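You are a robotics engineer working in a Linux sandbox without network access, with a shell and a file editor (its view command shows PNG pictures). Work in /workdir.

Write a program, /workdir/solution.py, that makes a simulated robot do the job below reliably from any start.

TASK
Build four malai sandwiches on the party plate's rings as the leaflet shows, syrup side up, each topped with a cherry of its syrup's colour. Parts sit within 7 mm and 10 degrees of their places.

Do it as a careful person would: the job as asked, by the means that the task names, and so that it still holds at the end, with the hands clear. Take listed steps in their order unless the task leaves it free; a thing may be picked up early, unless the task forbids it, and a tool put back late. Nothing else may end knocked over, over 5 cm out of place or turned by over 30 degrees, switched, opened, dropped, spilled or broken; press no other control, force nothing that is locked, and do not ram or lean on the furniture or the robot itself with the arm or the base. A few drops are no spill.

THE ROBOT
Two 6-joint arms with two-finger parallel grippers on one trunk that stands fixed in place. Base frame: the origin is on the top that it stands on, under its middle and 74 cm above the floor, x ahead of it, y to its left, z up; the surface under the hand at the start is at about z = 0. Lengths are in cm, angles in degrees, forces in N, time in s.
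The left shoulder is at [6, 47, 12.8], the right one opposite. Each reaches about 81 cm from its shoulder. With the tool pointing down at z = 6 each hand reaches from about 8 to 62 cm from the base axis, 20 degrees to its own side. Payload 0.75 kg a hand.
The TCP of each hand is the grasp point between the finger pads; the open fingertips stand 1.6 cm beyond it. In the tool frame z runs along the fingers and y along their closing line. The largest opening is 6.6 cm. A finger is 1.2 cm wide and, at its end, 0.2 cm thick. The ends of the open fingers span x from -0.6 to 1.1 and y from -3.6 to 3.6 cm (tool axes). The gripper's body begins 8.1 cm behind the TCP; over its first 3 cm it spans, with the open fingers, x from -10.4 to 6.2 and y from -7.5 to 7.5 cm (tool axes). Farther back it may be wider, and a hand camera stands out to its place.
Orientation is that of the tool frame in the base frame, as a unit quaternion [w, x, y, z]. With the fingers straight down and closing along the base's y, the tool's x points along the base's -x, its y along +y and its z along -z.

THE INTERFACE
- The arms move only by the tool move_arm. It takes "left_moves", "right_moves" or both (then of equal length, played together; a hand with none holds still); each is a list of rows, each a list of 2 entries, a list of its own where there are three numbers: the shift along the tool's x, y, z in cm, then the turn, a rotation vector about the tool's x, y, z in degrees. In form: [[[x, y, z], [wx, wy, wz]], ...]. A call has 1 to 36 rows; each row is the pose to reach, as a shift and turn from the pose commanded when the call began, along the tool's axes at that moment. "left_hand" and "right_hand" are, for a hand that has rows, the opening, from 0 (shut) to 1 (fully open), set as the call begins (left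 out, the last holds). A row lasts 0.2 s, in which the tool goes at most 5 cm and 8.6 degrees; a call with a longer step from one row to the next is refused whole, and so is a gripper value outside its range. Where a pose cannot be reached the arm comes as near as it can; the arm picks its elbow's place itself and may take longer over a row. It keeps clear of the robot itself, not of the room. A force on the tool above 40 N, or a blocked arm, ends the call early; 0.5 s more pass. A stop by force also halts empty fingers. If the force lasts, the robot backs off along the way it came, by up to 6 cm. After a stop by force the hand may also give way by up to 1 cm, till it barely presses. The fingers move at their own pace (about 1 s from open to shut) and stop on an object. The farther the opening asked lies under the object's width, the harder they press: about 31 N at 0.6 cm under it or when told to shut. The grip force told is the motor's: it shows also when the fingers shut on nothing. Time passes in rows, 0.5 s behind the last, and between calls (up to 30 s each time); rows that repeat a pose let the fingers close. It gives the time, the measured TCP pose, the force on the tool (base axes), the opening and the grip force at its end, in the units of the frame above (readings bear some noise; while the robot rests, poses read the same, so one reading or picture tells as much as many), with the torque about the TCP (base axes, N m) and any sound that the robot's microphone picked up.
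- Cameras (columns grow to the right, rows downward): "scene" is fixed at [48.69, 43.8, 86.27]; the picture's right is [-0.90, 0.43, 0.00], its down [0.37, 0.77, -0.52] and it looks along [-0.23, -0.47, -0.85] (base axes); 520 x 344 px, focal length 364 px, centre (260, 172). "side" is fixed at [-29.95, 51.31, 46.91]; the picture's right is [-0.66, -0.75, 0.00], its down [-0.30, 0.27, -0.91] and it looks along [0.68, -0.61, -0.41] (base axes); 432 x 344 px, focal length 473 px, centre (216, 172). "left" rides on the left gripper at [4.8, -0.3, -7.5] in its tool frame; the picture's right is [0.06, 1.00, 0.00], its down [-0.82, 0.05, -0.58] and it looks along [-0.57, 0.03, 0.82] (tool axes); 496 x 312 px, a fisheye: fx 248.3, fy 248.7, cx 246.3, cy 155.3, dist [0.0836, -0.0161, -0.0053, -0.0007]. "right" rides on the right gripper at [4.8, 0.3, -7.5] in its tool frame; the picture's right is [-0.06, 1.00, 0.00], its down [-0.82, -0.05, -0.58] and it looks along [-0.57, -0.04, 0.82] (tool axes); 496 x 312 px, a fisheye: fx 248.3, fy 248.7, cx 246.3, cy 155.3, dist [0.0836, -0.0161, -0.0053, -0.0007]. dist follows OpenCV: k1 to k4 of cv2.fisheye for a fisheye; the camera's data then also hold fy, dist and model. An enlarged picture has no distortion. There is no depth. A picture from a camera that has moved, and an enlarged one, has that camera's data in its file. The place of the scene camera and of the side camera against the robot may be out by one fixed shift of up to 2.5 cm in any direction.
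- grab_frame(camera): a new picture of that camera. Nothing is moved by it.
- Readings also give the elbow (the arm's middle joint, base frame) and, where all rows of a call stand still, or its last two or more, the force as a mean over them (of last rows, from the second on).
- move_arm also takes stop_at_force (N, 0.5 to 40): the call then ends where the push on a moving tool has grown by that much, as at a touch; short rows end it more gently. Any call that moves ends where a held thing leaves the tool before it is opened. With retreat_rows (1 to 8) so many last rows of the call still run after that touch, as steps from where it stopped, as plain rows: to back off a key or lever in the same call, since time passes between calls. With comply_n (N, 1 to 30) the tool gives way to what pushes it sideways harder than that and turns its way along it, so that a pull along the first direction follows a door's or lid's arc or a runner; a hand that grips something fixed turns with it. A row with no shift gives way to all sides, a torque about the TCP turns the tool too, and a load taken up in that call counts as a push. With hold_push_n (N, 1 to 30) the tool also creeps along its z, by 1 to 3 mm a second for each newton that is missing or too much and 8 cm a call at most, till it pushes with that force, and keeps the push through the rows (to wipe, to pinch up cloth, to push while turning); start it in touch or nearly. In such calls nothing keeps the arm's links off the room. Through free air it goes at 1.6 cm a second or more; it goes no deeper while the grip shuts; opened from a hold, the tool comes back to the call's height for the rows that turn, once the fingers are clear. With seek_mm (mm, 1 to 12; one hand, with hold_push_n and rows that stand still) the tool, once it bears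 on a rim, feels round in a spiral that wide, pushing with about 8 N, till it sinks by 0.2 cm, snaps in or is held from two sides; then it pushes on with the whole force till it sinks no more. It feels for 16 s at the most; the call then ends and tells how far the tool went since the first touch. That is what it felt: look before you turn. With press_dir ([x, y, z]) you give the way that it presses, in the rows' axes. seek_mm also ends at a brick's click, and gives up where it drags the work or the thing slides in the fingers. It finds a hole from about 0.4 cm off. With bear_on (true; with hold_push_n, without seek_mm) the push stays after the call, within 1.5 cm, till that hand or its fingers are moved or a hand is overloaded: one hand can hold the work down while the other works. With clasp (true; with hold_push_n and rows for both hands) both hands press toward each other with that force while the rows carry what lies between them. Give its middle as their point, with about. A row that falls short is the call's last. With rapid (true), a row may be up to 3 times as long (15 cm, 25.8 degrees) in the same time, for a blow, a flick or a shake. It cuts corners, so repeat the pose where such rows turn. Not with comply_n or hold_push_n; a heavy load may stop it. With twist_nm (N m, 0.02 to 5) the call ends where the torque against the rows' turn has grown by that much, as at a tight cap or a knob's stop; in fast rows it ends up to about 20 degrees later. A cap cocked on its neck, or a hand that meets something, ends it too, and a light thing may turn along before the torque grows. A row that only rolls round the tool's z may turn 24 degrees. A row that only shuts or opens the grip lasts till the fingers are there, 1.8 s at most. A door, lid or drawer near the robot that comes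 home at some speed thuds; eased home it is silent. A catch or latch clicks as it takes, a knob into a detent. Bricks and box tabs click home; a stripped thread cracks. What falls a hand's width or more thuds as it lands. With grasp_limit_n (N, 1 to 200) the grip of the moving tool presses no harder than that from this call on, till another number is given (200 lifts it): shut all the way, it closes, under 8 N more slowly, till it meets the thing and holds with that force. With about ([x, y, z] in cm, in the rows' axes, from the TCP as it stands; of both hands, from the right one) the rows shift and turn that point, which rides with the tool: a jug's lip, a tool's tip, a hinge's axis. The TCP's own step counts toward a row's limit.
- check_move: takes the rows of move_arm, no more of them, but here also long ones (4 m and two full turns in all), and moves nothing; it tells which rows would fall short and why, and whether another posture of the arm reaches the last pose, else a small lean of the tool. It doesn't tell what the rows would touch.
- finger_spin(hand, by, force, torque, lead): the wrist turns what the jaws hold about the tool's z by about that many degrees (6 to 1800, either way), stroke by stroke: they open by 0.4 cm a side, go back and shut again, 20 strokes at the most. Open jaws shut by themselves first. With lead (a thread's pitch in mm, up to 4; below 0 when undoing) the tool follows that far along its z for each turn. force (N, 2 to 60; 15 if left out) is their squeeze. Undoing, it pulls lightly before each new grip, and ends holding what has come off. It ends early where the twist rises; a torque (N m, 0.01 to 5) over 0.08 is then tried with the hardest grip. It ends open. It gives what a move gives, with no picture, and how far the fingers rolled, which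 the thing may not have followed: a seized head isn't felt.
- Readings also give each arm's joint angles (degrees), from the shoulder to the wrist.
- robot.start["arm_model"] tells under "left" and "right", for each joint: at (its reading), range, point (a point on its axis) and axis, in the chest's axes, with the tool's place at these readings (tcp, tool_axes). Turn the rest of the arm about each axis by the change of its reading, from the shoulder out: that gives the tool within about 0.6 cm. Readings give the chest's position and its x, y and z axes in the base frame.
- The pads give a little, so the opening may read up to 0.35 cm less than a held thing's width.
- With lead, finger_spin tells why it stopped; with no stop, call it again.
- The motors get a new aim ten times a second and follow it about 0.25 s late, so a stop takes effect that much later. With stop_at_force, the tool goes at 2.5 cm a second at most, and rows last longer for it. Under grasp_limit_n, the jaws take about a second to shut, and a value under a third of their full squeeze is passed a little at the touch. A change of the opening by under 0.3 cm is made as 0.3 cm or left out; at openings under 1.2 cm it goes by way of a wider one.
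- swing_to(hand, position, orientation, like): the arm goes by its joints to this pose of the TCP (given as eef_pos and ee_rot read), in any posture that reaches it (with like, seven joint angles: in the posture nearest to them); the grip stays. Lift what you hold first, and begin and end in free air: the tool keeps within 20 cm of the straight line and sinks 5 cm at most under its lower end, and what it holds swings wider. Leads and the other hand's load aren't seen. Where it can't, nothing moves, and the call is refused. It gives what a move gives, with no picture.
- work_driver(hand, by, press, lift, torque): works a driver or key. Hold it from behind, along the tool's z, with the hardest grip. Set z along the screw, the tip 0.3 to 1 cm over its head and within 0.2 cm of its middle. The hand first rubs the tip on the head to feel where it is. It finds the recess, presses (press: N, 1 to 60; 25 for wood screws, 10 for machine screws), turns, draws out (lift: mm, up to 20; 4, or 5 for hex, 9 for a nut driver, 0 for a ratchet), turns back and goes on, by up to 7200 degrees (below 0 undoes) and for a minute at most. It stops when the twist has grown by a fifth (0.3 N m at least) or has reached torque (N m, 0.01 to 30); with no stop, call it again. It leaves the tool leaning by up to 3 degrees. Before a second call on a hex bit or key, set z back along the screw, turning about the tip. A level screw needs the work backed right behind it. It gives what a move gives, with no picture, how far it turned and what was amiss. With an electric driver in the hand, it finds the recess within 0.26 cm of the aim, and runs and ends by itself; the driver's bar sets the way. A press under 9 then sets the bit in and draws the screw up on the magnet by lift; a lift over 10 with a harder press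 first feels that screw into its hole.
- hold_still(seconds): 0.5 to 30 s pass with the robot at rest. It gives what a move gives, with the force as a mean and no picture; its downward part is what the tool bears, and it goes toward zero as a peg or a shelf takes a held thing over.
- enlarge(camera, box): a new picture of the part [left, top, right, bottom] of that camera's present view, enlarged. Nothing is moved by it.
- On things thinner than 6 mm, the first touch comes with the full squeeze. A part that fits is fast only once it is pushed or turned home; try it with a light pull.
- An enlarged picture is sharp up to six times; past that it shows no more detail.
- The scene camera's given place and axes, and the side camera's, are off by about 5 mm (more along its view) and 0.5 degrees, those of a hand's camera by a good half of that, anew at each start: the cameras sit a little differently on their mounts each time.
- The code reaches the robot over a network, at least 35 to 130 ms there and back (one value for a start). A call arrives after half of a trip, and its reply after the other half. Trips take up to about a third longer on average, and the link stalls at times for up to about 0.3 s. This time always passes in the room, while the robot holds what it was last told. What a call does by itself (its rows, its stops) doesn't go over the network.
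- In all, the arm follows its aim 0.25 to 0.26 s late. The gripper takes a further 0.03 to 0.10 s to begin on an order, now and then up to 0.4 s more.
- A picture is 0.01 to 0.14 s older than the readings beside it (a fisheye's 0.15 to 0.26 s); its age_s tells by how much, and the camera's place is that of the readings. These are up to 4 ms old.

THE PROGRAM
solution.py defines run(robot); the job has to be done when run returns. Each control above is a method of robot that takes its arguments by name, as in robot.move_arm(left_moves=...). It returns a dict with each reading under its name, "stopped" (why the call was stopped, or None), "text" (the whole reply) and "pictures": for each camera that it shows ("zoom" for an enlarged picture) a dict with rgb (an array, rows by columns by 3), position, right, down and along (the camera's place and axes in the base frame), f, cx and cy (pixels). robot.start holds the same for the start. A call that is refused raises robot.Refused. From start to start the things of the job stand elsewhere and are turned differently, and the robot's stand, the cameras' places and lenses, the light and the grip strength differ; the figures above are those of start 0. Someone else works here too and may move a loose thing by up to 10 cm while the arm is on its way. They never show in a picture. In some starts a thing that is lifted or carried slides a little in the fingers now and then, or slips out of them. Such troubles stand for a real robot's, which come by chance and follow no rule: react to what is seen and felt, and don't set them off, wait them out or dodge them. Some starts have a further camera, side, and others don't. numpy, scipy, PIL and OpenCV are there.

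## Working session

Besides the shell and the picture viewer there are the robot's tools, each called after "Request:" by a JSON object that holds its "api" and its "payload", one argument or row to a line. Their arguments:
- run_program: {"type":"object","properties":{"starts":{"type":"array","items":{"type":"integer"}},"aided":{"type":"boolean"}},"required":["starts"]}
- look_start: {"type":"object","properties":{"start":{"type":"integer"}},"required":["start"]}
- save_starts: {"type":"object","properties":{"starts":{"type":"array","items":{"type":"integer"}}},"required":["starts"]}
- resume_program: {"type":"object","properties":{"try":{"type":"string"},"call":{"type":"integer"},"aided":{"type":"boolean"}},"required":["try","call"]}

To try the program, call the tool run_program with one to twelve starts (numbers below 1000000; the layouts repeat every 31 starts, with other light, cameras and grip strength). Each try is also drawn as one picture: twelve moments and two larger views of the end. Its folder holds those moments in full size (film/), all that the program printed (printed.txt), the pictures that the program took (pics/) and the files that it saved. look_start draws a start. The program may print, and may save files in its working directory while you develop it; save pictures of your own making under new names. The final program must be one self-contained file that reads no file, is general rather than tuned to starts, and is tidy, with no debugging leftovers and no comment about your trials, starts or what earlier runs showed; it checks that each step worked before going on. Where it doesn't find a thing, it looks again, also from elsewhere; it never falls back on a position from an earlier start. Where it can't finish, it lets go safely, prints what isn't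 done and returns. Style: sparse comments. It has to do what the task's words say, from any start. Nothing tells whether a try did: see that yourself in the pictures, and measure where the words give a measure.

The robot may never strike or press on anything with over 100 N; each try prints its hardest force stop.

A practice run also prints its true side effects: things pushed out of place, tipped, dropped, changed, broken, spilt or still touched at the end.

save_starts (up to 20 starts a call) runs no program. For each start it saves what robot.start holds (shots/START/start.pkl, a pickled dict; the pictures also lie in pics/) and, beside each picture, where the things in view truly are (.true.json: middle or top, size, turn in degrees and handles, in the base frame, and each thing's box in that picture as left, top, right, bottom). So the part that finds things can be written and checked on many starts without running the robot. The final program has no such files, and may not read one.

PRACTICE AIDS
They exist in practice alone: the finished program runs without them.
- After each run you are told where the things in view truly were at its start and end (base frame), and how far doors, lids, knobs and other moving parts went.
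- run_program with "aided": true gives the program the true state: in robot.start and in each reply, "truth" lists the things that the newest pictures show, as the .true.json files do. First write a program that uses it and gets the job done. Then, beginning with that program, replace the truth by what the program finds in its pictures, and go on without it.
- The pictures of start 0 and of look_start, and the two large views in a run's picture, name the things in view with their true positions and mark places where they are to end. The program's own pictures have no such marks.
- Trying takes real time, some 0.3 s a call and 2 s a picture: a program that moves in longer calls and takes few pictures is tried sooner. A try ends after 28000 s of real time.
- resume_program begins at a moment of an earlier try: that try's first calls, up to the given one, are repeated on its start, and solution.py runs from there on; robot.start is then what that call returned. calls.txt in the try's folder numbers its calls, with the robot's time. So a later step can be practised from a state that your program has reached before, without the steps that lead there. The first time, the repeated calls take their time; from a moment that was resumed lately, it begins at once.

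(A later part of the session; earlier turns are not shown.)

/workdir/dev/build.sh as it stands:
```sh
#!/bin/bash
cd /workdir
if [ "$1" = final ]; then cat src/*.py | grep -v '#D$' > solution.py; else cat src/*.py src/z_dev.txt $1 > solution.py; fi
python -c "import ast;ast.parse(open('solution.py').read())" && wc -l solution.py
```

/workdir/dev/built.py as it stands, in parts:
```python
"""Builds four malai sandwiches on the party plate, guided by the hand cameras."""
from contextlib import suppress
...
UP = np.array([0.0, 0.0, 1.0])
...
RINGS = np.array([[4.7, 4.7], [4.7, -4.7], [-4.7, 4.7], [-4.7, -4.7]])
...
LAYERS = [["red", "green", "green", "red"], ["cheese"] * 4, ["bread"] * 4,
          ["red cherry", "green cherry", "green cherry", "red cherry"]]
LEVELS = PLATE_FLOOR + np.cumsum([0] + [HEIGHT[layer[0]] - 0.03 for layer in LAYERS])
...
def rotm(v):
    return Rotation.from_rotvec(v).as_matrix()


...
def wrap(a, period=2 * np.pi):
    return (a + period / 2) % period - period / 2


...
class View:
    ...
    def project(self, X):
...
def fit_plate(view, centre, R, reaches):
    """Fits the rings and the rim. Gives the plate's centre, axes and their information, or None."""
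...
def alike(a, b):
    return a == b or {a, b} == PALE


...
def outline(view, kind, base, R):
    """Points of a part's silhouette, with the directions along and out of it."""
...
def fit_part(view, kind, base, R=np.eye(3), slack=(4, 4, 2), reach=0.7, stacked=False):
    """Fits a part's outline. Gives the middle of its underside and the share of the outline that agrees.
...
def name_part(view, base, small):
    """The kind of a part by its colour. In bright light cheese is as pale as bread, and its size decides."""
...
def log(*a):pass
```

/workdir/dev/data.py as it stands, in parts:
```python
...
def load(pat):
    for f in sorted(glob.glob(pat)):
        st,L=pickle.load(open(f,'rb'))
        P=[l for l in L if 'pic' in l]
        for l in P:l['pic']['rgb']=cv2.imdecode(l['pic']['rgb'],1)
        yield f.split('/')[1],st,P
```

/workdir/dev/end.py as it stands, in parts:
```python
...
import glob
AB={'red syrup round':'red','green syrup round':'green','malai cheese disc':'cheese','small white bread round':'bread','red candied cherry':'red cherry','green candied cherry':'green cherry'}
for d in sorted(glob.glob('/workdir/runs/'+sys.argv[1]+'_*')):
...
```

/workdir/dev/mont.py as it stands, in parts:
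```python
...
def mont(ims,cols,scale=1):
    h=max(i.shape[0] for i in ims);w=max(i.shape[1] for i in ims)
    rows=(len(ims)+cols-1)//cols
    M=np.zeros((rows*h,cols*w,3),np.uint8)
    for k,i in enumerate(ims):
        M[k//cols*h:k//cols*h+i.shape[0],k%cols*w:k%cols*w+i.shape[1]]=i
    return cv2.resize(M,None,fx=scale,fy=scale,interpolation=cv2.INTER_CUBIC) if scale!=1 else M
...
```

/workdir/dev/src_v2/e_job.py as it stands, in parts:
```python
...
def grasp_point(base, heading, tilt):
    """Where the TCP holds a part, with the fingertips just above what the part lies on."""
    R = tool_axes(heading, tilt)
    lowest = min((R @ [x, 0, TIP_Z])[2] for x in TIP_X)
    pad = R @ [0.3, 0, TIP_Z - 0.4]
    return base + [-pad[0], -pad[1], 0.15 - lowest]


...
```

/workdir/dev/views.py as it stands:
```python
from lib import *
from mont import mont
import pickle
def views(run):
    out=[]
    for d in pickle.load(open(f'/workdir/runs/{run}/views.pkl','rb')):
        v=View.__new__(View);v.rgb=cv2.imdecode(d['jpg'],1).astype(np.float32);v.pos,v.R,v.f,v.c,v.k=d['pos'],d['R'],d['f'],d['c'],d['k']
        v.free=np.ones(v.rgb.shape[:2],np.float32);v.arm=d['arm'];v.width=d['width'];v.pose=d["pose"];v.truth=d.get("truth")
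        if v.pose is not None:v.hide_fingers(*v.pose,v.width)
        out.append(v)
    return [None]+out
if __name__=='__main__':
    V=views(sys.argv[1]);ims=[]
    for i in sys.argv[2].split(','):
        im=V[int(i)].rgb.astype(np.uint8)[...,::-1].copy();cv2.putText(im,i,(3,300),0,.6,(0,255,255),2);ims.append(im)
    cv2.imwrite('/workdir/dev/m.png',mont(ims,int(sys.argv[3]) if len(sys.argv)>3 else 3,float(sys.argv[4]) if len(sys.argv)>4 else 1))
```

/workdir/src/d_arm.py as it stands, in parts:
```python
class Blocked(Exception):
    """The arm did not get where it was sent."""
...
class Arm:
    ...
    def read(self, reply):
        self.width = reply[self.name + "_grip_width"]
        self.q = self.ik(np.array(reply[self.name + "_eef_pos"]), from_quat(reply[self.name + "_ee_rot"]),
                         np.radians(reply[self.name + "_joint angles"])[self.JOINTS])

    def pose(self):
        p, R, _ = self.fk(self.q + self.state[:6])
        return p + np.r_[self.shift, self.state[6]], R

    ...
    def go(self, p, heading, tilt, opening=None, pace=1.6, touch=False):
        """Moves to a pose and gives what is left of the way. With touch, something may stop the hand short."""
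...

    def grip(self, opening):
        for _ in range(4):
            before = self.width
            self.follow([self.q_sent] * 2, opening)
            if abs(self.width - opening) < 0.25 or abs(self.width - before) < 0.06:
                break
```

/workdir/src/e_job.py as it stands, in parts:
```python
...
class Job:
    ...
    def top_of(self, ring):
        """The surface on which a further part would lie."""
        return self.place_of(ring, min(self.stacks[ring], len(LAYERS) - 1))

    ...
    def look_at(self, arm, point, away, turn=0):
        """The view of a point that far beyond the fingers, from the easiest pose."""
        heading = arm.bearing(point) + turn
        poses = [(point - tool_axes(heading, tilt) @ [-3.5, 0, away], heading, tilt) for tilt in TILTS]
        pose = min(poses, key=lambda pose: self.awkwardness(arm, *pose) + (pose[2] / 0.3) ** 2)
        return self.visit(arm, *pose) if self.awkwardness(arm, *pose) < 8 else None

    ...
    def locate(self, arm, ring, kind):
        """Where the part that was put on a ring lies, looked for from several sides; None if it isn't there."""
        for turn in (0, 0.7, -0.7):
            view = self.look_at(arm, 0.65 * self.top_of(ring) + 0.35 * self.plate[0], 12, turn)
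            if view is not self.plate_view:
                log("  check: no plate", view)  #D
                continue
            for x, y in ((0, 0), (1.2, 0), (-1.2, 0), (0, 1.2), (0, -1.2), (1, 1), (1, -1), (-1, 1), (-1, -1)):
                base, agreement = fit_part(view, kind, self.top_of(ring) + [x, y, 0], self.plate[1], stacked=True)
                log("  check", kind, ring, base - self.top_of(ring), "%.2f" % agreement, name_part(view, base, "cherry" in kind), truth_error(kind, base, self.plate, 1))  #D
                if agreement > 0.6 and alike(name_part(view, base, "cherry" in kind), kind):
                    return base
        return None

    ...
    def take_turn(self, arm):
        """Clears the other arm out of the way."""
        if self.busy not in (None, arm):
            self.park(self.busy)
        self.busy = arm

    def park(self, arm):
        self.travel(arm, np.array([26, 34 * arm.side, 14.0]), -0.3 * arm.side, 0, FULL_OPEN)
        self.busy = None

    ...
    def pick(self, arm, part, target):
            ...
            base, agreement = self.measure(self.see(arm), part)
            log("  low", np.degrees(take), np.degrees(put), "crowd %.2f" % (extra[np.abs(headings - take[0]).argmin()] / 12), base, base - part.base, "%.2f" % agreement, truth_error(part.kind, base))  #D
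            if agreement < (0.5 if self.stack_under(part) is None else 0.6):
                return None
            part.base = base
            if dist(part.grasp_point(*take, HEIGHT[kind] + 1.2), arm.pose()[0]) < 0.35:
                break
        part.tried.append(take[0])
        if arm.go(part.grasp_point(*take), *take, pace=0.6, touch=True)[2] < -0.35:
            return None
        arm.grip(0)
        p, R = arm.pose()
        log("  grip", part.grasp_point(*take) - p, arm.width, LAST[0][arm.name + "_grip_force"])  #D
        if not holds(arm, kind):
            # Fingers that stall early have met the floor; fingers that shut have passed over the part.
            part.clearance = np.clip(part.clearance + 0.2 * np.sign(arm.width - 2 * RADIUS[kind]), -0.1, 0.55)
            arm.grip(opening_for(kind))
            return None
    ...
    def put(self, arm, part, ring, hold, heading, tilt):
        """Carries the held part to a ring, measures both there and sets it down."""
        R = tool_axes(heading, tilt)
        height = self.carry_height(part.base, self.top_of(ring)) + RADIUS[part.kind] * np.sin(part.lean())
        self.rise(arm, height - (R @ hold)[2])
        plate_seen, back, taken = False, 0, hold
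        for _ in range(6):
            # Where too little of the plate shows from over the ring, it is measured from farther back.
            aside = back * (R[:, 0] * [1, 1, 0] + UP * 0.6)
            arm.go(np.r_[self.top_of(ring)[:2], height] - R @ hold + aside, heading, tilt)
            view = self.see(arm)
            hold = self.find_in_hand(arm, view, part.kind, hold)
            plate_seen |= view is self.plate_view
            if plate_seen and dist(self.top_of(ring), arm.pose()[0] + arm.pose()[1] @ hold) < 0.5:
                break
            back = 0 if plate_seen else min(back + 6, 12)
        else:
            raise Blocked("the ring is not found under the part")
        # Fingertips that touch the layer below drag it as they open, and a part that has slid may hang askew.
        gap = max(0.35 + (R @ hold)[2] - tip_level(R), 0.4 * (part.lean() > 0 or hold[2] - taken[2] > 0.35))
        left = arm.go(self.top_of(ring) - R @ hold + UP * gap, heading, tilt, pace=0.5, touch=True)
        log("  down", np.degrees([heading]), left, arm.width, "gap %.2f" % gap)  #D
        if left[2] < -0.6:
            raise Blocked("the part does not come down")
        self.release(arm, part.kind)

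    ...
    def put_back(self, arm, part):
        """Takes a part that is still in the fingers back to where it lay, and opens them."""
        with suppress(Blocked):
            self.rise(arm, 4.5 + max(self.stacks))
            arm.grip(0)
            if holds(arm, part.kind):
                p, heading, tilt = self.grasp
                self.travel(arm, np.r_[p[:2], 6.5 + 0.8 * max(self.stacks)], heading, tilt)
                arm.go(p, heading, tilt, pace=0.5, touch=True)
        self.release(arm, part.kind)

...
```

```bash
cd /workdir; sed -n '/^\[90\]/,/^\[99\]/p' runs/019_start18/log.txt | cut -c1-200; echo; grep -E " parts " runs/019_start20/log.txt | cut -c1-700; sed -n '/^\[59\]/,/^\[64\]/p;/^\[82\]/,/^\[93\]/p' runs/019_start20/log.txt | cut -c1-200; grep -h " down " runs/019_*/log.txt | sed 's/.*gap //' | sort -n | awk '{a[NR]=$1} END{print a[1],a[int(NR/4)],a[int(NR/2)],a[int(NR*.75)],a[int(NR*.95)],a[NR]}'
```

```text
[90]   check bread 3 [0.12 0.02 0.  ] 0.90 bread Trel [-0.06  0.12  0.04] TRUE off [ 0.14 -0.05  2.5 ] plate [31.9 -9. ] -93.0
[90] MOVE left red cherry [29.19 14.01  0.4 ] to 0 True
[90]    go left [28.21 15.41  8.76] left [0.06 0.11 0.44] 
[92]   low [-59.55  15.  ] [-59.31  15.  ] crowd 0.00 [29.39 14.2   0.4 ] [-0.    0.05  0.  ] 1.00 Tabs [-0.31  0.3   0.  ]
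[92]   grip [ 0.02 -0.03  0.4 ] 1.94 3.0
[92]    go left [36.59 -4.54  6.9 ] left [ 0.1  -0.01  0.46] 
[93]   carry slid [-0.1   0.03  0.11] 0.62 plate True Trel [ 0.08 -0.1  -0.15]
[93]    go left [36.33 -4.15  5.84] left [0.06 0.06 0.43] touch
[93]   down [-59.31] [0.06 0.06 0.43] 1.91 gap 0.36
[93]    go left [36.22 -4.21  8.42] left [0.07 0.13 0.56] 
[93]    go left [32.09 -1.02 13.63] left [-0.08  0.13  0.41] 
[94]   check red cherry 0 [ 0.23  0.27 -0.  ] 1.00 red cherry Trel [ 0.06 -0.06 -0.01] TRUE off [0.16 0.35 3.7 ] plate [31.9 -9. ] -93.0
[94] MOVE left green cherry [38.4  13.94  0.4 ] to 2 True
[95]    go left [38.46 13.94  5.24] left [ 0.12 -0.1   0.59] 
[96]   low [-40.53  10.  ] [-67.49  10.  ] crowd 0.01 [38.46 13.94  0.39] [ 0.07 -0.06 -0.01] 1.00 Tabs [-0.24  0.14 -0.01]
[96]   grip [-0.08 -0.13  0.41] 1.94 2.8
[96]    go left [27.1  -3.91  6.83] left [0.21 0.06 0.45] 
[97]   carry slid [0.06 0.02 0.05] 0.59 plate True Trel [ 0.08 -0.09 -0.11]
[97]   down [-67.49] [ 0.02 -0.02  0.31] 1.94 gap 0.40
[98]   check green cherry 2 [-0.1   0.05 -0.  ] 1.00 green cherry Trel [ 0.04 -0.02  0.  ] TRUE off [-0.15  0.06  3.7 ] plate [31.9 -9. ] -93.0
[98] MOVE right red cherry [ 37.85 -27.33   0.4 ] to 3 True
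[100]   low [31.82 10.  ] [58.52 10.  ] crowd 0.00 [ 37.74 -27.31   0.39] [-0.12 -0.08 -0.01] 0.95 Tabs [-0.46 -0.11 -0.01]
[100]   grip [0.05 0.01 0.14] 1.94 2.3
[101]   carry slid [-0.13 -0.02  0.02] 0.62 plate True Trel [-0.04  0.07  0.01]
[101]   down [58.52] [-0.02  0.01 -0.06] 1.94 gap 0.20
[102]   check red cherry 3 [ 0.01  0.   -0.  ] 0.86 red cherry Trel [-0.08  0.1  -0.01] TRUE off [ 0.04 -0.05  3.7 ] plate [31.9 -9. ] -93.0
[102] MOVE right green cherry [ 28.74 -26.94   0.4 ] to 1 True
[104]   low [46.15 10.  ] [47.66 10.  ] crowd 0.00 [ 28.78 -27.19   0.39] [-0.04 -0.14 -0.01] 0.84 T?
[104]   grip [0.02 0.07 0.05] 1.87 3.8
[105]   carry slid [-0.13  0.    0.13] 0.59 plate True T?
[105]   down [47.66] [ 0.04  0.03 -0.06] 1.87 gap 0.00
[106]   check green cherry 1 [-0.14 -0.18 -0.  ] 0.55 green cherry T?
[106]   check green cherry 1 [ 1.04  0.07 -0.  ] 0.31 None T?
[106]   check green cherry 1 [-1.42 -0.09 -0.  ] 0.19 green cherry T?
[106]   check green cherry 1 [-0.17  1.28  0.  ] 0.28 None T?
[106]   check green cherry 1 [ 0.43 -1.57  0.  ] 0.20 None T?
[106]   check green cherry 1 [ 0.79  0.74 -0.  ] 0.36 None T?
[106]   check green cherry 1 [ 1.06 -0.48  0.  ] 0.30 None T?
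[106]   check green cherry 1 [-0.26  1.29  0.  ] 0.28 None T?
[106]   check green cherry 1 [-1.06 -0.95 -0.  ] 0.16 green cherry T?
[107]   check green cherry 1 [-0.14 -0.16 -0.01] 0.91 green cherry T?
[108]   check red cherry 0 [ 0.19  0.37 -0.  ] 0.56 red cherry Trel [ 0.07 -0.02 -0.01] TRUE off [0.16 0.35 3.7 ] plate [31.9 -9. ] -93.0
[108]   check red cherry 0 [1.25 0.11 0.  ] 0.12 red cherry Trel [ 1.14 -0.29 -0.  ] TRUE off [0.16 0.35 3.7 ] plate [31.9 -9. ] -93.0
[108]   check red cherry 0 [-1.06  0.18 -0.  ] 0.20 red cherry Trel [-1.17 -0.21 -0.  ] TRUE off [0.16 0.35 3.7 ] plate [31.9 -9. ] -93.0
[108]   check red cherry 0 [ 0.19  0.37 -0.  ] 0.56 red cherry Trel [ 0.07 -0.02 -0.01] TRUE off [0.16 0.35 3.7 ] plate [31.9 -9. ] -93.0
[108]   check red cherry 0 [-0.13 -0.76 -0.  ] 0.14 red cherry Trel [-0.24 -1.15 -0.  ] TRUE off [0.16 0.35 3.7 ] plate [31.9 -9. ] -93.0
[108]   check red cherry 0 [ 0.19  0.37 -0.  ] 0.56 red cherry Trel [ 0.07 -0.02 -0.01] TRUE off [0.16 0.35 3.7 ] plate [31.9 -9. ] -93.0
[108]   check red cherry 0 [ 0.74 -0.54 -0.  ] 0.14 red cherry Trel [ 0.63 -0.93 -0.  ] TRUE off [0.16 0.35 3.7 ] plate [31.9 -9. ] -93.0
[108]   check red cherry 0 [-0.93  0.96  0.  ] 0.11 None Trel [-1.05  0.57 -0.  ] TRUE off [0.16 0.35 3.7 ] plate [31.9 -9. ] -93.0
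[108]   check red cherry 0 [-0.62 -0.56  0.  ] 0.17 red cherry Trel [-0.73 -0.95 -0.  ] TRUE off [0.16 0.35 3.7 ] plate [31.9 -9. ] -93.0
[109]   check red cherry 0 [ 0.21  0.37 -0.01] 1.00 red cherry Trel [ 0.08 -0.01  0.01] TRUE off [0.16 0.35 3.7 ] plate [31.9 -9. ] -93.0
[110]   check green cherry 1 [-0.14 -0.18 -0.  ] 0.52 green cherry T?
[110]   check green cherry 1 [ 1.03  0.2  -0.  ] 0.38 None T?
[110]   check green cherry 1 [-1.42 -0.05  0.  ] 0.20 green cherry T?
[110]   check green cherry 1 [ 0.06  1.24 -0.  ] 0.28 None T?
[110]   check green cherry 1 [ 0.86 -1.11  0.  ] 0.22 None T?
[110]   check green cherry 1 [ 0.83  0.74 -0.  ] 0.34 None T?
[110]   check green cherry 1 [ 0.97 -0.83  0.  ] 0.28 None T?
[110]   check green cherry 1 [-0.27  1.28  0.  ] 0.28 None T?
[110]   check green cherry 1 [-0.91 -1.06 -0.  ] 0.16 green cherry T?
[111]   check green cherry 1 [-0.13 -0.16 -0.01] 0.97 green cherry T?
[112]   check green cherry 2 [-0.13  0.14 -0.  ] 0.56 green cherry Trel [ 0.04  0.11 -0.  ] TRUE off [-0.15  0.06  3.7 ] plate [31.9 -9. ] -93.0
[112]   check green cherry 2 [ 1.04  0.32 -0.  ] 0.33 green cherry Trel [1.22 0.29 0.  ] TRUE off [-0.15  0.06  3.7 ] plate [31.9 -9. ] -93.0
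[112]   check green cherry 2 [-1.39  0.27  0.  ] 0.31 None Trel [-1.22  0.24  0.  ] TRUE off [-0.15  0.06  3.7 ] plate [31.9 -9. ] -93.0
[112]   check green cherry 2 [-0.13  0.14 -0.  ] 0.55 green cherry Trel [ 0.04  0.11 -0.  ] TRUE off [-0.15  0.06  3.7 ] plate [31.9 -9. ] -93.0
[112]   check green cherry 2 [-0.09 -1.02  0.  ] 0.14 green cherry Trel [ 0.09 -1.06  0.  ] TRUE off [-0.15  0.06  3.7 ] plate [31.9 -9. ] -93.0
[112]   check green cherry 2 [ 1.04  0.34 -0.  ] 0.31 None Trel [1.22 0.31 0.  ] TRUE off [-0.15  0.06  3.7 ] plate [31.9 -9. ] -93.0
[112]   check green cherry 2 [ 1.39 -0.77  0.  ] 0.23 None Trel [ 1.57 -0.8   0.  ] TRUE off [-0.15  0.06  3.7 ] plate [31.9 -9. ] -93.0
[112]   check green cherry 2 [-0.92  0.69  0.  ] 0.30 green cherry Trel [-0.74  0.66  0.  ] TRUE off [-0.15  0.06  3.7 ] plate [31.9 -9. ] -93.0
[112]   check green cherry 2 [-1.07 -0.59  0.  ] 0.16 green cherry Trel [-0.89 -0.62  0.  ] TRUE off [-0.15  0.06  3.7 ] plate [31.9 -9. ] -93.0
[113]   check green cherry 2 [-0.15  0.11 -0.  ] 0.56 green cherry Trel [0.06 0.08 0.03] TRUE off [-0.15  0.06  3.7 ] plate [31.9 -9. ] -93.0
[113]   check green cherry 2 [0.92 0.73 0.  ] 0.30 None Trel [1.12 0.7  0.04] TRUE off [-0.15  0.06  3.7 ] plate [31.9 -9. ] -93.0
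[113]   check green cherry 2 [-1.4  -0.11 -0.  ] 0.27 None Trel [-1.19 -0.14  0.03] TRUE off [-0.15  0.06  3.7 ] plate [31.9 -9. ] -93.0
[113]   check green cherry 2 [0.18 0.93 0.  ] 0.28 green cherry Trel [0.39 0.9  0.04] TRUE off [-0.15  0.06  3.7 ] plate [31.9 -9. ] -93.0
[113]   check green cherry 2 [-0.03 -1.03 -0.  ] 0.17 green cherry Trel [ 0.18 -1.06  0.04] TRUE off [-0.15  0.06  3.7 ] plate [31.9 -9. ] -93.0
[113]   check green cherry 2 [ 0.86  0.8  -0.  ] 0.33 None Trel [1.07 0.77 0.03] TRUE off [-0.15  0.06  3.7 ] plate [31.9 -9. ] -93.0
[113]   check green cherry 2 [ 1.61 -1.35  0.  ] 0.20 None Trel [ 1.82 -1.38  0.04] TRUE off [-0.15  0.06  3.7 ] plate [31.9 -9. ] -93.0
[113]   check green cherry 2 [-0.68  0.74  0.  ] 0.34 green cherry Trel [-0.47  0.71  0.04] TRUE off [-0.15  0.06  3.7 ] plate [31.9 -9. ] -93.0
[113]   check green cherry 2 [-1.36 -0.26  0.  ] 0.33 None Trel [-1.15 -0.29  0.04] TRUE off [-0.15  0.06  3.7 ] plate [31.9 -9. ] -93.0
[114]   check green cherry 2 [-0.07  0.13 -0.01] 0.88 green cherry Trel [ 0.1   0.1  -0.01] TRUE off [-0.15  0.06  3.7 ] plate [31.9 -9. ] -93.0
[115]   check red cherry 3 [ 0.01  0.   -0.  ] 0.73 red cherry Trel [-0.06  0.09  0.  ] TRUE off [ 0.04 -0.05  3.7 ] plate [31.9 -9. ] -93.0
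[115] END [4, 4, 4, 4]

[20] parts 15 [('cheese', 34.8, -36.7, 0.4), ('cheese', 34.8, -28.2, 0.4), ('red cherry', 38.9, -21.1, 0.4), ('cheese', 25.5, -31.7, 0.4), ('cheese', 15.1, -26.8, 0.4), ('green cherry', 29.8, -21.2, 0.4), ('bread', 43.3, -28.1, 0.4), ('red', 34.0, 26.4, 0.4), ('green', 34.0, 35.1, 0.4), ('bread', 42.6, 35.3, 0.4), ('green cherry', 38.5, 19.7, 0.4), ('green', 25.5, 26.2, 0.4), ('red', 25.4, 34.8, 0.4), ('bread', 42.6, 26.7, 0.4), ('red cherry', 29.2, 19.2, 0.4)] plate [31.02 -1.18  0.08]
[59]   check cheese 2 [ 0.02 -0.08 -0.  ] 1.00 bread Trel [-0.07 -0.08  0.02] TRUE off [0.14 0.08 1.65] plate [31.1 -1.2] -77.0
[60]   check cheese 3 [-0.04 -0.27  0.  ] 0.95 bread Trel [-0.13 -0.06  0.03] TRUE off [ 0.02 -0.16  1.65] plate [31.1 -1.2] -77.0
[60] MOVE right bread [ 43.23 -37.14   0.64] to 3 True
[63]   study 3 bread [ 43.38 -37.09   0.4 ] n [0.01 0.01 1.  ] [np.float64(0.52), np.float64(0.91)] Tabs [-0.31 -0.28  0.  ]
[64]   low [-5.13 20.  ] [61.94 20.  ] crowd 0.00 [ 43.35 -37.11   0.38] [-0.04 -0.02 -0.03] 1.00 Tabs [-0.35 -0.31 -0.02]
[82]   check bread 0 [ 0.21 -0.23  0.  ] 0.95 bread Trel [ 0.04 -0.1   0.05] TRUE off [ 0.18 -0.14  2.5 ] plate [31.1 -1.2] -77.0
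[82] search
[83]   around [38. 10.  0.] []
[84]   around [38. 25.  0.] []
[85]   around [23. 25.  0.] []
[86]   around [23. 40.  0.] []
[87]   around [38. 40.  0.] []
[88]   around [ 8. 25.  0.] []
[89]   around [23. 10.  0.] []
[90]   around [23. -5.  0.] [('bread', 35.0, -31.4, 0.4, 0)]
[90] MOVE right bread [ 34.95 -31.37   0.4 ] to 1 True
[93]   study 3 bread [ 34.64 -31.61   0.3 ] n [-0.01  0.05  1.  ] [np.float64(0.59), np.float64(0.82)] Tabs [-0.26 -0.28 -0.11]
0.00 0.20 0.29 0.37 0.46 0.52
```

```bash
cd /workdir; grep -E "go left|blocked|MOVE left" runs/019_start18/log.txt | cut -c1-110 | sed -n 1,40p; python - <<'E'
import pickle,numpy as np,glob
np.set_printoptions(precision=2,suppress=True)
for d in sorted(glob.glob('/workdir/runs/01[79]_*')):
    M=pickle.load(open(d+'/moves.pkl','rb'))
    L=np.array([m[-1] for m in M if m[7]])
    print(d[-11:],len(L),'touch z: min %.2f max %.2f  mean %.2f sd %.2f'%(L[:,2].min(),L[:,2].max(),L[:,2].mean(),L[:,2].std()),'xy max %.2f'%np.hypot(L[:,0],L[:,1]).max())
E
```

```text
[20] MOVE left green [34.26 29.51  0.4 ] to 0 False
[28] MOVE left red [34.13 20.86  0.4 ] to 3 True
[32] MOVE left red [25.8 29.6  0.4] to 0 True
[36] MOVE left green [25.91 21.22  0.28] to 2 True
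[64] MOVE left bread [43.1  29.64  0.34] to 2 True
[72] MOVE left bread [42.86 21.12  0.46] to 0 True
[78] blocked ped in row 5 (right hand): the held thing left the tool; the commanded pose is now the measured o
[90] MOVE left red cherry [29.19 14.01  0.4 ] to 0 True
[90]    go left [28.21 15.41  8.76] left [0.06 0.11 0.44] 
[92]    go left [36.59 -4.54  6.9 ] left [ 0.1  -0.01  0.46] 
[93]    go left [36.33 -4.15  5.84] left [0.06 0.06 0.43] touch
[93]    go left [36.22 -4.21  8.42] left [0.07 0.13 0.56] 
[93]    go left [32.09 -1.02 13.63] left [-0.08  0.13  0.41] 
[94] MOVE left green cherry [38.4  13.94  0.4 ] to 2 True
[95]    go left [38.46 13.94  5.24] left [ 0.12 -0.1   0.59] 
[96]    go left [27.1  -3.91  6.83] left [0.21 0.06 0.45] 
017_start10 32 touch z: min -0.24 max 0.12  mean -0.03 sd 0.07 xy max 0.11
017_start12 34 touch z: min -0.15 max 0.12  mean -0.02 sd 0.07 xy max 0.18
017_start21 32 touch z: min -0.21 max 0.12  mean -0.02 sd 0.07 xy max 0.19
017_start23 32 touch z: min -0.31 max 0.12  mean -0.04 sd 0.08 xy max 0.19
/017_start6 32 touch z: min -0.26 max 0.15  mean -0.02 sd 0.08 xy max 0.16
/017_start7 34 touch z: min -0.33 max 0.12  mean -0.02 sd 0.08 xy max 0.15
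/017_start8 32 touch z: min -0.23 max 0.07  mean -0.06 sd 0.07 xy max 0.16
/017_start9 34 touch z: min -0.19 max 0.09  mean -0.02 sd 0.06 xy max 0.21
019_start11 32 touch z: min -0.21 max 0.15  mean -0.03 sd 0.08 xy max 0.18
019_start14 35 touch z: min -0.22 max 0.29  mean 0.00 sd 0.10 xy max 0.26
019_start15 36 touch z: min -0.20 max 0.10  mean -0.03 sd 0.08 xy max 0.27
019_start17 32 touch z: min -0.17 max 0.11  mean -0.02 sd 0.07 xy max 0.22
019_start18 35 touch z: min -0.27 max 0.43  mean 0.05 sd 0.15 xy max 0.16
019_start19 34 touch z: min -0.22 max 0.12  mean -0.03 sd 0.09 xy max 0.21
019_start20 32 touch z: min -0.17 max 0.13  mean 0.00 sd 0.07 xy max 0.21
019_start22 32 touch z: min -0.20 max 0.37  mean -0.02 sd 0.12 xy max 0.21
```

```bash
cd /workdir; python - <<'E'
p='src/e_job.py';s=open(p).read()
s=s.replace('''        """Clears the other arm out of the way."""
        if self.busy not in (None, arm):
            self.park(self.busy)
''','''        """Clears the other arm out of the way. Any stop of that arm has reset this one's commanded pose too."""
        if self.busy not in (None, arm):
            self.park(self.busy)
            arm.in_step = False
''')
s=s.replace("""        if arm.go(part.grasp_point(*take), *take, pace=0.6, touch=True)[2] < -0.35:
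""","""        if arm.lower(part.grasp_point(*take), *take) > 0.35:
""")
s=s.replace("""        left = arm.go(self.top_of(ring) - R @ hold + UP * gap, heading, tilt, pace=0.5, touch=True)
        log("  down", np.degrees([heading]), left, arm.width, "gap %.2f" % gap)  #D
        if left[2] < -0.6:
            raise Blocked("the part does not come down")
""","""        if arm.lower(self.top_of(ring) - R @ hold + UP * gap, heading, tilt) > 0.6:
            raise Blocked("the part does not come down")
        log("  down", np.degrees([heading]), self.top_of(ring) - R @ hold + UP * gap - arm.pose()[0], arm.width, "gap %.2f" % gap)  #D
""")
s=s.replace("""                arm.go(p, heading, tilt, pace=0.5, touch=True)
""","""                arm.lower(p + UP * 0.2, heading, tilt)
""")
open(p,'w').write(s)
p='src/d_arm.py';s=open(p).read()
s=s.replace('''    def grip(self, opening):''','''    def lower(self, p, heading, tilt):
        """Comes down slowly to a pose, and back up if it sinks past it. Gives how far above it the hand has stopped."""
        left = self.go(p, heading, tilt, pace=0.5, touch=True)
        if left[2] > 0.2:
            self.go(p + 0.5 * left, heading, tilt, touch=True)
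        return -left[2]

    def grip(self, opening):''')
open(p,'w').write(s)
E
grep -E "go (left|right)" runs/019_start22/log.txt | cut -c1-110 | head; grep -E " (grip|down) " runs/019_start22/log.txt | awk '{print}' | cut -c1-80 | grep -E "0\.(2[5-9]|3)[0-9]*\]"
cat > dev/crop.py <<'E'
# crops round the top of each cherry with the model outline
from views import *
AB={'red candied cherry':'red cherry','green candied cherry':'green cherry'}
V=views(sys.argv[1]);ims=[]
for i in map(int,sys.argv[2].split(',')):
    v=V[i];P=[t for t in v.truth if t['name']=='party plate'][0]
    c0=np.r_[P['centre'][:2],0];R0=rotm(UP*wrap(np.radians(P['yaw']),np.pi/2));c,R,_=fit_plate(v,c0,R0,(24,12,6,3,2))
    for r in range(4):
        k=LAYERS[3][r];b,a=fit_part(v,k,c+R@[*RINGS[r],LEVELS[3]],R,stacked=True)
        u=v.project(b+UP*.8).astype(int);S=6
        im=cv2.resize(cv2.getRectSubPix(v.rgb,(60,60),(float(u[0]),float(u[1]))),None,fx=S,fy=S,interpolation=cv2.INTER_CUBIC).clip(0,255).astype(np.uint8)[...,::-1].copy()
        for x in v.project(outline(v,k,b,R)[0]):cv2.circle(im,tuple(((x-u+30)*S).astype(int).tolist()),1,(255,0,0),-1)
        cv2.putText(im,'%d %.2f'%(i,a),(3,20),0,.6,(0,255,255),2);ims.append(im)
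cv2.imwrite('/workdir/dev/m.png',mont(ims,4,1))
E
python dev/crop.py 019_start18 108,112
```

```text
[27]    go left [26.01 -4.77 11.6 ] left [ 0.25 -0.14  0.38] 
[35]    go left [26.41 -2.24  2.64] left [ 0.02 -0.19  0.37] touch
[99]    go left [30.63 11.04  5.24] left [ 0.23 -0.14  0.35] 
[35]   down [-67.55] [ 0.02 -0.19  0.37] 5.08 gap 0.31
[92]   grip [ 0.17 -0.18  0.36] 1.92 2.5
```

View /workdir/dev/m.png

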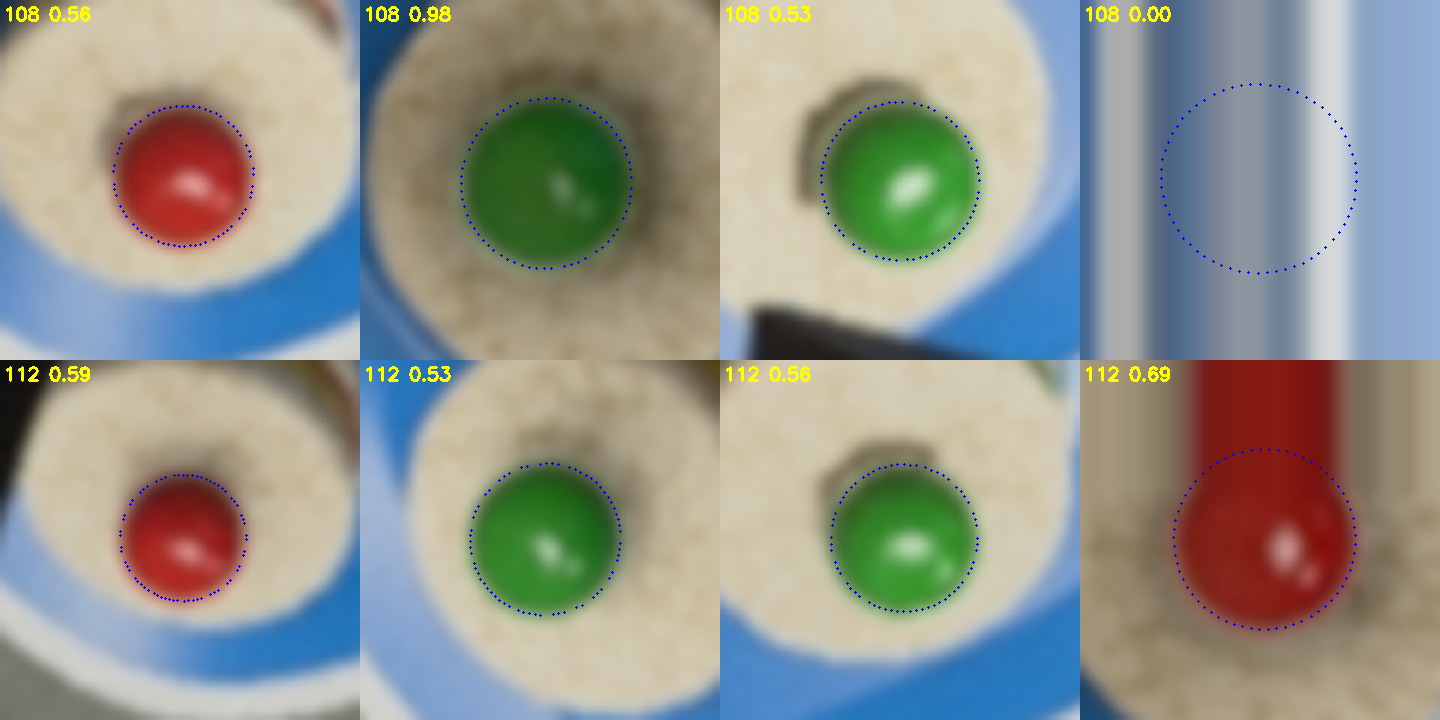

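```bash
cd /workdir; python - <<'E'
p='src/e_job.py';s=open(p).read()
s=s.replace("""                if agreement > 0.6 and alike(name_part(view, base, "cherry" in kind), kind):
                    return base""","""                if agreement > (0.45 if small else 0.6) and alike(name_part(view, base, small), kind):
                    return base""")
s=s.replace("""        for turn in (0, 0.7, -0.7):
            view = self.look_at(arm, 0.65""","""        small = "cherry" in kind
        for turn in (0, 0.7, -0.7):
            view = self.look_at(arm, 0.65""")
open(p,'w').write(s)
E
dev/build.sh dev/drop.txt
```

```text
1310 solution.py
```

Request:
{"api": "run_program", "payload": {
  "starts": [3,4,24,26,27,29],
  "aided": true
}}

```text
start 3: the program ran to its end; ended at 983 s after 572 calls; force stops 0; side effects: none; picture: runs/020_start3/film.png
truly, at the start (base frame, cm): party plate middle [33.1, -10.1, 0.9], turned 85.0 degrees; red syrup round middle [26.5, 27.5, 1.0], turned -91.0 degrees; malai cheese disc middle [25.0, -36.5, 0.9], turned -18.0 degrees; small white bread round middle [43.5, 27.2, 1.0], turned -91.0 degrees; red candied cherry middle [29.8, 11.8, 1.2], turned -91.0 degrees; green syrup round middle [35.0, 27.3, 1.0], turned -91.0 degrees; malai cheese disc middle [34.6, -45.1, 0.9], turned -91.0 degrees; small white bread round middle [43.3, 18.6, 1.0], turned -91.0 degrees; green candied cherry middle [38.8, 11.7, 1.2], turned -91.0 degrees; red syrup round middle [34.8, 18.7, 1.0], turned -91.0 degrees; malai cheese disc middle [34.8, -36.5, 0.9], turned -91.0 degrees; small white bread round middle [43.1, -45.3, 1.0], turned -91.0 degrees; red candied cherry middle [38.9, -29.6, 1.2], turned -91.0 degrees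; green syrup round middle [26.3, 18.9, 1.0], turned -91.0 degrees; malai cheese disc middle [6.6, -28.4, 0.5], turned 131.0 degrees; small white bread round middle [43.2, -36.7, 1.0], turned -91.0 degrees
truly, at the end (base frame, cm): party plate middle [33.1, -10.1, 0.9], turned 85.0 degrees; red syrup round middle [38.1, -5.8, 1.1], turned -119.0 degrees; malai cheese disc middle [28.0, -14.4, 2.1], turned -3.0 degrees; small white bread round middle [28.8, -5.1, 3.1], turned -76.0 degrees; red candied cherry middle [38.1, -5.9, 4.7], turned -47.0 degrees; green syrup round middle [37.6, -15.3, 1.1], turned -120.0 degrees; malai cheese disc middle [37.3, -15.2, 2.1], turned -56.0 degrees; small white bread round middle [38.4, -5.8, 3.1], turned -113.0 degrees; green candied cherry middle [28.7, -5.0, 4.5], turned -91.0 degrees; red syrup round middle [27.9, -14.2, 1.1], turned -82.0 degrees; malai cheese disc middle [38.1, -5.8, 2.1], turned -59.0 degrees; small white bread round middle [28.2, -14.4, 3.1], turned -43.0 degrees; red candied cherry middle [28.0, -14.5, 4.5], turned -63.0 degrees; green syrup round middle [28.6, -4.8, 1.1], turned -102.0 degrees; malai cheese disc middle [28.8, -5.1, 2.1], turned 123.0 degrees; small white bread round middle [37.6, -15.0, 3.1], turned -54.0 degrees
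views 160 moves 25 blocked 8 grip 9.4 [160] END [4, 4, 4, 4] t 982.6

start 4: the program ran to its end; ended at 1236 s after 742 calls; force stops 0; side effects: none; picture: runs/020_start4/film.png
truly, at the start (base frame, cm): party plate middle [33.7, -8.0, 0.9], turned -95.0 degrees; red syrup round middle [25.0, 27.1, 1.0], turned -86.0 degrees; malai cheese disc middle [26.1, -43.2, 0.9], turned -92.0 degrees; small white bread round middle [42.0, 28.2, 1.0], turned -86.0 degrees; red candied cherry middle [29.5, 11.8, 1.2], turned -86.0 degrees; green syrup round middle [33.5, 27.7, 1.0], turned -86.0 degrees; malai cheese disc middle [34.6, -43.4, 0.9], turned -92.0 degrees; small white bread round middle [42.5, 19.6, 1.0], turned -86.0 degrees; green candied cherry middle [38.5, 12.4, 1.2], turned -86.0 degrees; red syrup round middle [34.1, 19.1, 1.0], turned -86.0 degrees; malai cheese disc middle [34.8, -34.9, 0.9], turned -92.0 degrees; small white bread round middle [43.1, -43.7, 1.0], turned -92.0 degrees; red candied cherry middle [39.0, -28.0, 1.2], turned -92.0 degrees; green syrup round middle [25.6, 18.5, 1.0], turned -86.0 degrees; malai cheese disc middle [8.4, -28.0, 0.5], turned 11.0 degrees; small white bread round middle [43.3, -35.1, 1.0], turned -92.0 degrees
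truly, at the end (base frame, cm): party plate middle [33.7, -8.0, 0.9], turned -95.0 degrees; red syrup round middle [38.6, -3.7, 1.1], turned -113.0 degrees; malai cheese disc middle [28.6, -12.3, 2.1], turned -50.0 degrees; small white bread round middle [29.4, -3.0, 3.1], turned -90.0 degrees; red candied cherry middle [38.6, -3.6, 4.5], turned -84.0 degrees; green syrup round middle [38.0, -13.3, 1.1], turned -134.0 degrees; malai cheese disc middle [38.6, -3.8, 2.1], turned -47.0 degrees; small white bread round middle [38.7, -3.8, 3.1], turned -97.0 degrees; green candied cherry middle [29.3, -2.9, 4.5], turned -115.0 degrees; red syrup round middle [28.5, -12.3, 1.1], turned -90.0 degrees; malai cheese disc middle [37.7, -13.2, 2.1], turned -106.0 degrees; small white bread round middle [28.7, -12.1, 3.1], turned -67.0 degrees; red candied cherry middle [28.6, -12.3, 4.5], turned -88.0 degrees; green syrup round middle [29.5, -2.8, 1.1], turned -167.0 degrees; malai cheese disc middle [29.2, -3.0, 2.1], turned 58.0 degrees; small white bread round middle [38.1, -13.2, 3.1], turned -42.0 degrees
views 214 moves 34 blocked 11 grip 25.8 [214] END [4, 4, 4, 4] t 1236.1

start 24: the program ran to its end; ended at 961 s after 576 calls; force stops 0; side effects: none; picture: runs/020_start24/film.png
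truly, at the start (base frame, cm): party plate middle [33.8, -7.9, 0.9], turned -173.0 degrees; red syrup round middle [26.5, 29.6, 1.0], turned -91.0 degrees; malai cheese disc middle [25.7, -42.8, 0.9], turned -90.0 degrees; small white bread round middle [43.5, 29.3, 1.0], turned -91.0 degrees; red candied cherry middle [29.7, 13.9, 1.2], turned -91.0 degrees; green syrup round middle [35.0, 29.4, 1.0], turned -91.0 degrees; malai cheese disc middle [34.2, -42.8, 0.9], turned -90.0 degrees; small white bread round middle [43.3, 20.7, 1.0], turned -91.0 degrees; green candied cherry middle [38.7, 13.8, 1.2], turned -91.0 degrees; red syrup round middle [34.8, 20.8, 1.0], turned -91.0 degrees; malai cheese disc middle [34.2, -34.2, 0.9], turned -90.0 degrees; small white bread round middle [42.7, -42.8, 1.0], turned -90.0 degrees; red candied cherry middle [38.2, -27.2, 1.2], turned -90.0 degrees; green syrup round middle [26.3, 21.0, 1.0], turned -91.0 degrees; malai cheese disc middle [15.9, -31.7, 0.5], turned 126.0 degrees; small white bread round middle [42.7, -34.2, 1.0], turned -90.0 degrees
truly, at the end (base frame, cm): party plate middle [33.8, -8.0, 0.9], turned -173.0 degrees; red syrup round middle [37.7, -2.6, 1.1], turned -113.0 degrees; malai cheese disc middle [29.8, -13.3, 2.1], turned -47.0 degrees; small white bread round middle [28.7, -3.9, 3.1], turned -107.0 degrees; red candied cherry middle [37.8, -2.6, 4.5], turned -94.0 degrees; green syrup round middle [39.0, -12.3, 1.1], turned -66.0 degrees; malai cheese disc middle [38.9, -12.1, 2.1], turned -58.0 degrees; small white bread round middle [37.8, -2.6, 3.1], turned -75.0 degrees; green candied cherry middle [28.4, -3.8, 4.5], turned -3.0 degrees; red syrup round middle [29.6, -13.0, 1.1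], turned -81.0 degrees; malai cheese disc middle [37.8, -2.6, 2.1], turned -133.0 degrees; small white bread round middle [29.9, -13.2, 3.1], turned -37.0 degrees; red candied cherry middle [29.8, -13.4, 4.5], turned -64.0 degrees; green syrup round middle [28.3, -3.8, 1.1], turned -88.0 degrees; malai cheese disc middle [28.7, -3.9, 2.1], turned 152.0 degrees; small white bread round middle [39.1, -12.0, 3.1], turned -113.0 degrees
views 160 moves 25 blocked 8 grip 19.4 [160] END [4, 4, 4, 4] t 961.1

start 26: the program ran to its end; ended at 1336 s after 801 calls; force stops 0; side effects: none; picture: runs/020_start26/film.png
truly, at the start (base frame, cm): party plate middle [35.3, -6.8, 0.9], turned -84.0 degrees; red syrup round middle [25.9, 27.3, 1.0], turned -90.0 degrees; malai cheese disc middle [9.4, -29.7, 0.5], turned 121.0 degrees; small white bread round middle [42.9, 27.4, 1.0], turned -90.0 degrees; red candied cherry middle [29.5, 11.7, 1.2], turned -90.0 degrees; green syrup round middle [34.4, 27.4, 1.0], turned -90.0 degrees; malai cheese disc middle [34.2, -42.8, 0.9], turned -90.0 degrees; small white bread round middle [43.0, 18.8, 1.0], turned -90.0 degrees; green candied cherry middle [38.5, 11.8, 1.2], turned -90.0 degrees; red syrup round middle [34.5, 18.8, 1.0], turned -90.0 degrees; malai cheese disc middle [34.2, -34.2, 0.9], turned -90.0 degrees; small white bread round middle [42.7, -42.8, 1.0], turned -90.0 degrees; red candied cherry middle [38.2, -27.2, 1.2], turned -90.0 degrees; green syrup round middle [26.0, 18.7, 1.0], turned -90.0 degrees; malai cheese disc middle [25.7, -34.2, 0.9], turned -90.0 degrees; small white bread round middle [42.7, -34.2, 1.0], turned -90.0 degrees
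truly, at the end (base frame, cm): party plate middle [35.3, -6.9, 0.9], turned -84.0 degrees; red syrup round middle [39.4, -1.7, 1.1], turned -100.0 degrees; malai cheese disc middle [30.1, -2.8, 2.1], turned 123.0 degrees; small white bread round middle [30.1, -2.7, 3.1], turned -120.0 degrees; red candied cherry middle [39.5, -1.7, 4.5], turned -56.0 degrees; green syrup round middle [40.3, -11.2, 1.1], turned -17.0 degrees; malai cheese disc middle [40.3, -11.3, 2.1], turned -111.0 degrees; small white bread round middle [39.5, -1.9, 3.1], turned -116.0 degrees; green candied cherry middle [30.2, -2.7, 4.5], turned -55.0 degrees; red syrup round middle [31.0, -12.3, 1.1], turned -55.0 degrees; malai cheese disc middle [39.4, -1.7, 2.1], turned -34.0 degrees; small white bread round middle [31.0, -11.9, 3.1], turned -57.0 degrees; red candied cherry middle [31.1, -12.2, 4.5], turned -130.0 degrees; green syrup round middle [30.0, -2.6, 1.1], turned -99.0 degrees; malai cheese disc middle [31.1, -12.1, 2.1], turned -69.0 degrees; small white bread round middle [40.4, -11.1, 3.1], turned -115.0 degrees
views 242 moves 29 blocked 12 grip 26.4 [242] END [4, 4, 4, 4] t 1335.8

start 27: the program ran to its end; ended at 1003 s after 620 calls; force stops 0; side effects: none; picture: runs/020_start27/film.png
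truly, at the start (base frame, cm): party plate middle [34.4, -4.8, 0.9], turned -98.0 degrees; red syrup round middle [26.8, 31.1, 1.0], turned -93.0 degrees; malai cheese disc middle [12.3, -30.3, 0.5], turned 119.0 degrees; small white bread round middle [43.7, 30.2, 1.0], turned -93.0 degrees; red candied cherry middle [29.5, 15.3, 1.2], turned -93.0 degrees; green syrup round middle [35.3, 30.7, 1.0], turned -93.0 degrees; malai cheese disc middle [34.2, -42.8, 0.9], turned -90.0 degrees; small white bread round middle [43.3, 21.6, 1.0], turned -93.0 degrees; green candied cherry middle [38.4, 14.9, 1.2], turned -93.0 degrees; red syrup round middle [34.8, 22.1, 1.0], turned -93.0 degrees; malai cheese disc middle [34.2, -34.2, 0.9], turned -90.0 degrees; small white bread round middle [42.7, -42.8, 1.0], turned -90.0 degrees; red candied cherry middle [38.2, -27.2, 1.2], turned -90.0 degrees; green syrup round middle [26.3, 22.5, 1.0], turned -93.0 degrees; malai cheese disc middle [23.9, -31.7, 0.9], turned -170.0 degrees; small white bread round middle [42.7, -34.2, 1.0], turned -90.0 degrees
truly, at the end (base frame, cm): party plate middle [34.4, -4.7, 0.9], turned -98.0 degrees; red syrup round middle [39.7, -0.6, 1.1], turned -112.0 degrees; malai cheese disc middle [28.9, -8.5, 2.1], turned 114.0 degrees; small white bread round middle [30.5, 0.5, 3.1], turned -29.0 degrees; red candied cherry middle [39.7, -0.6, 4.5], turned -95.0 degrees; green syrup round middle [38.2, -10.0, 1.1], turned -150.0 degrees; malai cheese disc middle [39.7, -0.6, 2.1], turned -45.0 degrees; small white bread round middle [39.9, -0.8, 3.1], turned -98.0 degrees; green candied cherry middle [30.2, 0.7, 4.7], turned -160.0 degrees; red syrup round middle [28.8, -8.4, 1.1],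 turned -124.0 degrees; malai cheese disc middle [38.2, -10.2, 2.1], turned -40.0 degrees; small white bread round middle [29.0, -8.5, 3.1], turned -32.0 degrees; red candied cherry middle [29.0, -8.7, 4.5], turned -126.0 degrees; green syrup round middle [30.5, 0.5, 1.1], turned -142.0 degrees; malai cheese disc middle [30.3, 0.7, 2.1], turned -132.0 degrees; small white bread round middle [38.5, -10.0, 3.1], turned -45.0 degrees
views 173 moves 27 blocked 9 grip 21.3 [173] END [4, 4, 4, 4] t 1003.2

start 29: the program ran to its end; ended at 1037 s after 604 calls; force stops 0; side effects: none; picture: runs/020_start29/film.png
truly, at the start (base frame, cm): party plate middle [34.3, -0.6, 0.9], turned -89.0 degrees; red syrup round middle [25.2, 33.9, 1.0], turned -85.0 degrees; malai cheese disc middle [8.0, -30.8, 0.5], turned -138.0 degrees; small white bread round middle [42.1, 35.5, 1.0], turned -85.0 degrees; red candied cherry middle [30.1, 18.7, 1.2], turned -85.0 degrees; green syrup round middle [33.6, 34.7, 1.0], turned -85.0 degrees; malai cheese disc middle [34.2, -37.8, 0.9], turned -90.0 degrees; small white bread round middle [42.9, 26.9, 1.0], turned -85.0 degrees; green candied cherry middle [39.1, 19.5, 1.2], turned -85.0 degrees; red syrup round middle [34.4, 26.1, 1.0], turned -85.0 degrees; malai cheese disc middle [34.2, -29.2, 0.9], turned -90.0 degrees; small white bread round middle [42.7, -37.8, 1.0], turned -90.0 degrees; red candied cherry middle [38.2, -22.2, 1.2], turned -90.0 degrees; green syrup round middle [26.0, 25.3, 1.0], turned -85.0 degrees; malai cheese disc middle [25.6, -32.9, 0.9], turned -139.0 degrees; small white bread round middle [42.7, -29.2, 1.0], turned -90.0 degrees
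truly, at the end (base frame, cm): party plate middle [34.4, -1.1, 0.9], turned -90.0 degrees; red syrup round middle [29.7, -5.8, 1.1], turned -118.0 degrees; malai cheese disc middle [29.5, 3.5, 2.1], turned -159.0 degrees; small white bread round middle [29.6, 3.6, 3.1], turned -142.0 degrees; red candied cherry middle [39.0, 3.7, 4.7], turned 84.0 degrees; green syrup round middle [39.0, -5.6, 1.1], turned -133.0 degrees; malai cheese disc middle [38.6, -5.6, 2.1], turned -53.0 degrees; small white bread round middle [39.1, 3.5, 3.1], turned -86.0 degrees; green candied cherry middle [29.5, 3.7, 4.5], turned -112.0 degrees; red syrup round middle [39.2, 3.6, 1.1], turned -108.0 degrees; malai cheese disc middle [39.1, 3.6, 2.1], turned -46.0 degrees; small white bread round middle [29.7, -5.7, 3.1], turned -29.0 degrees; red candied cherry middle [29.5, -5.8, 4.5], turned -74.0 degrees; green syrup round middle [29.6, 3.7, 1.1], turned -97.0 degrees; malai cheese disc middle [29.5, -5.8, 2.1], turned -115.0 degrees; small white bread round middle [38.9, -5.8, 3.1], turned -85.0 degrees
views 196 moves 26 blocked 5 grip 10.3 [196] END [4, 4, 4, 4] t 1036.7
```

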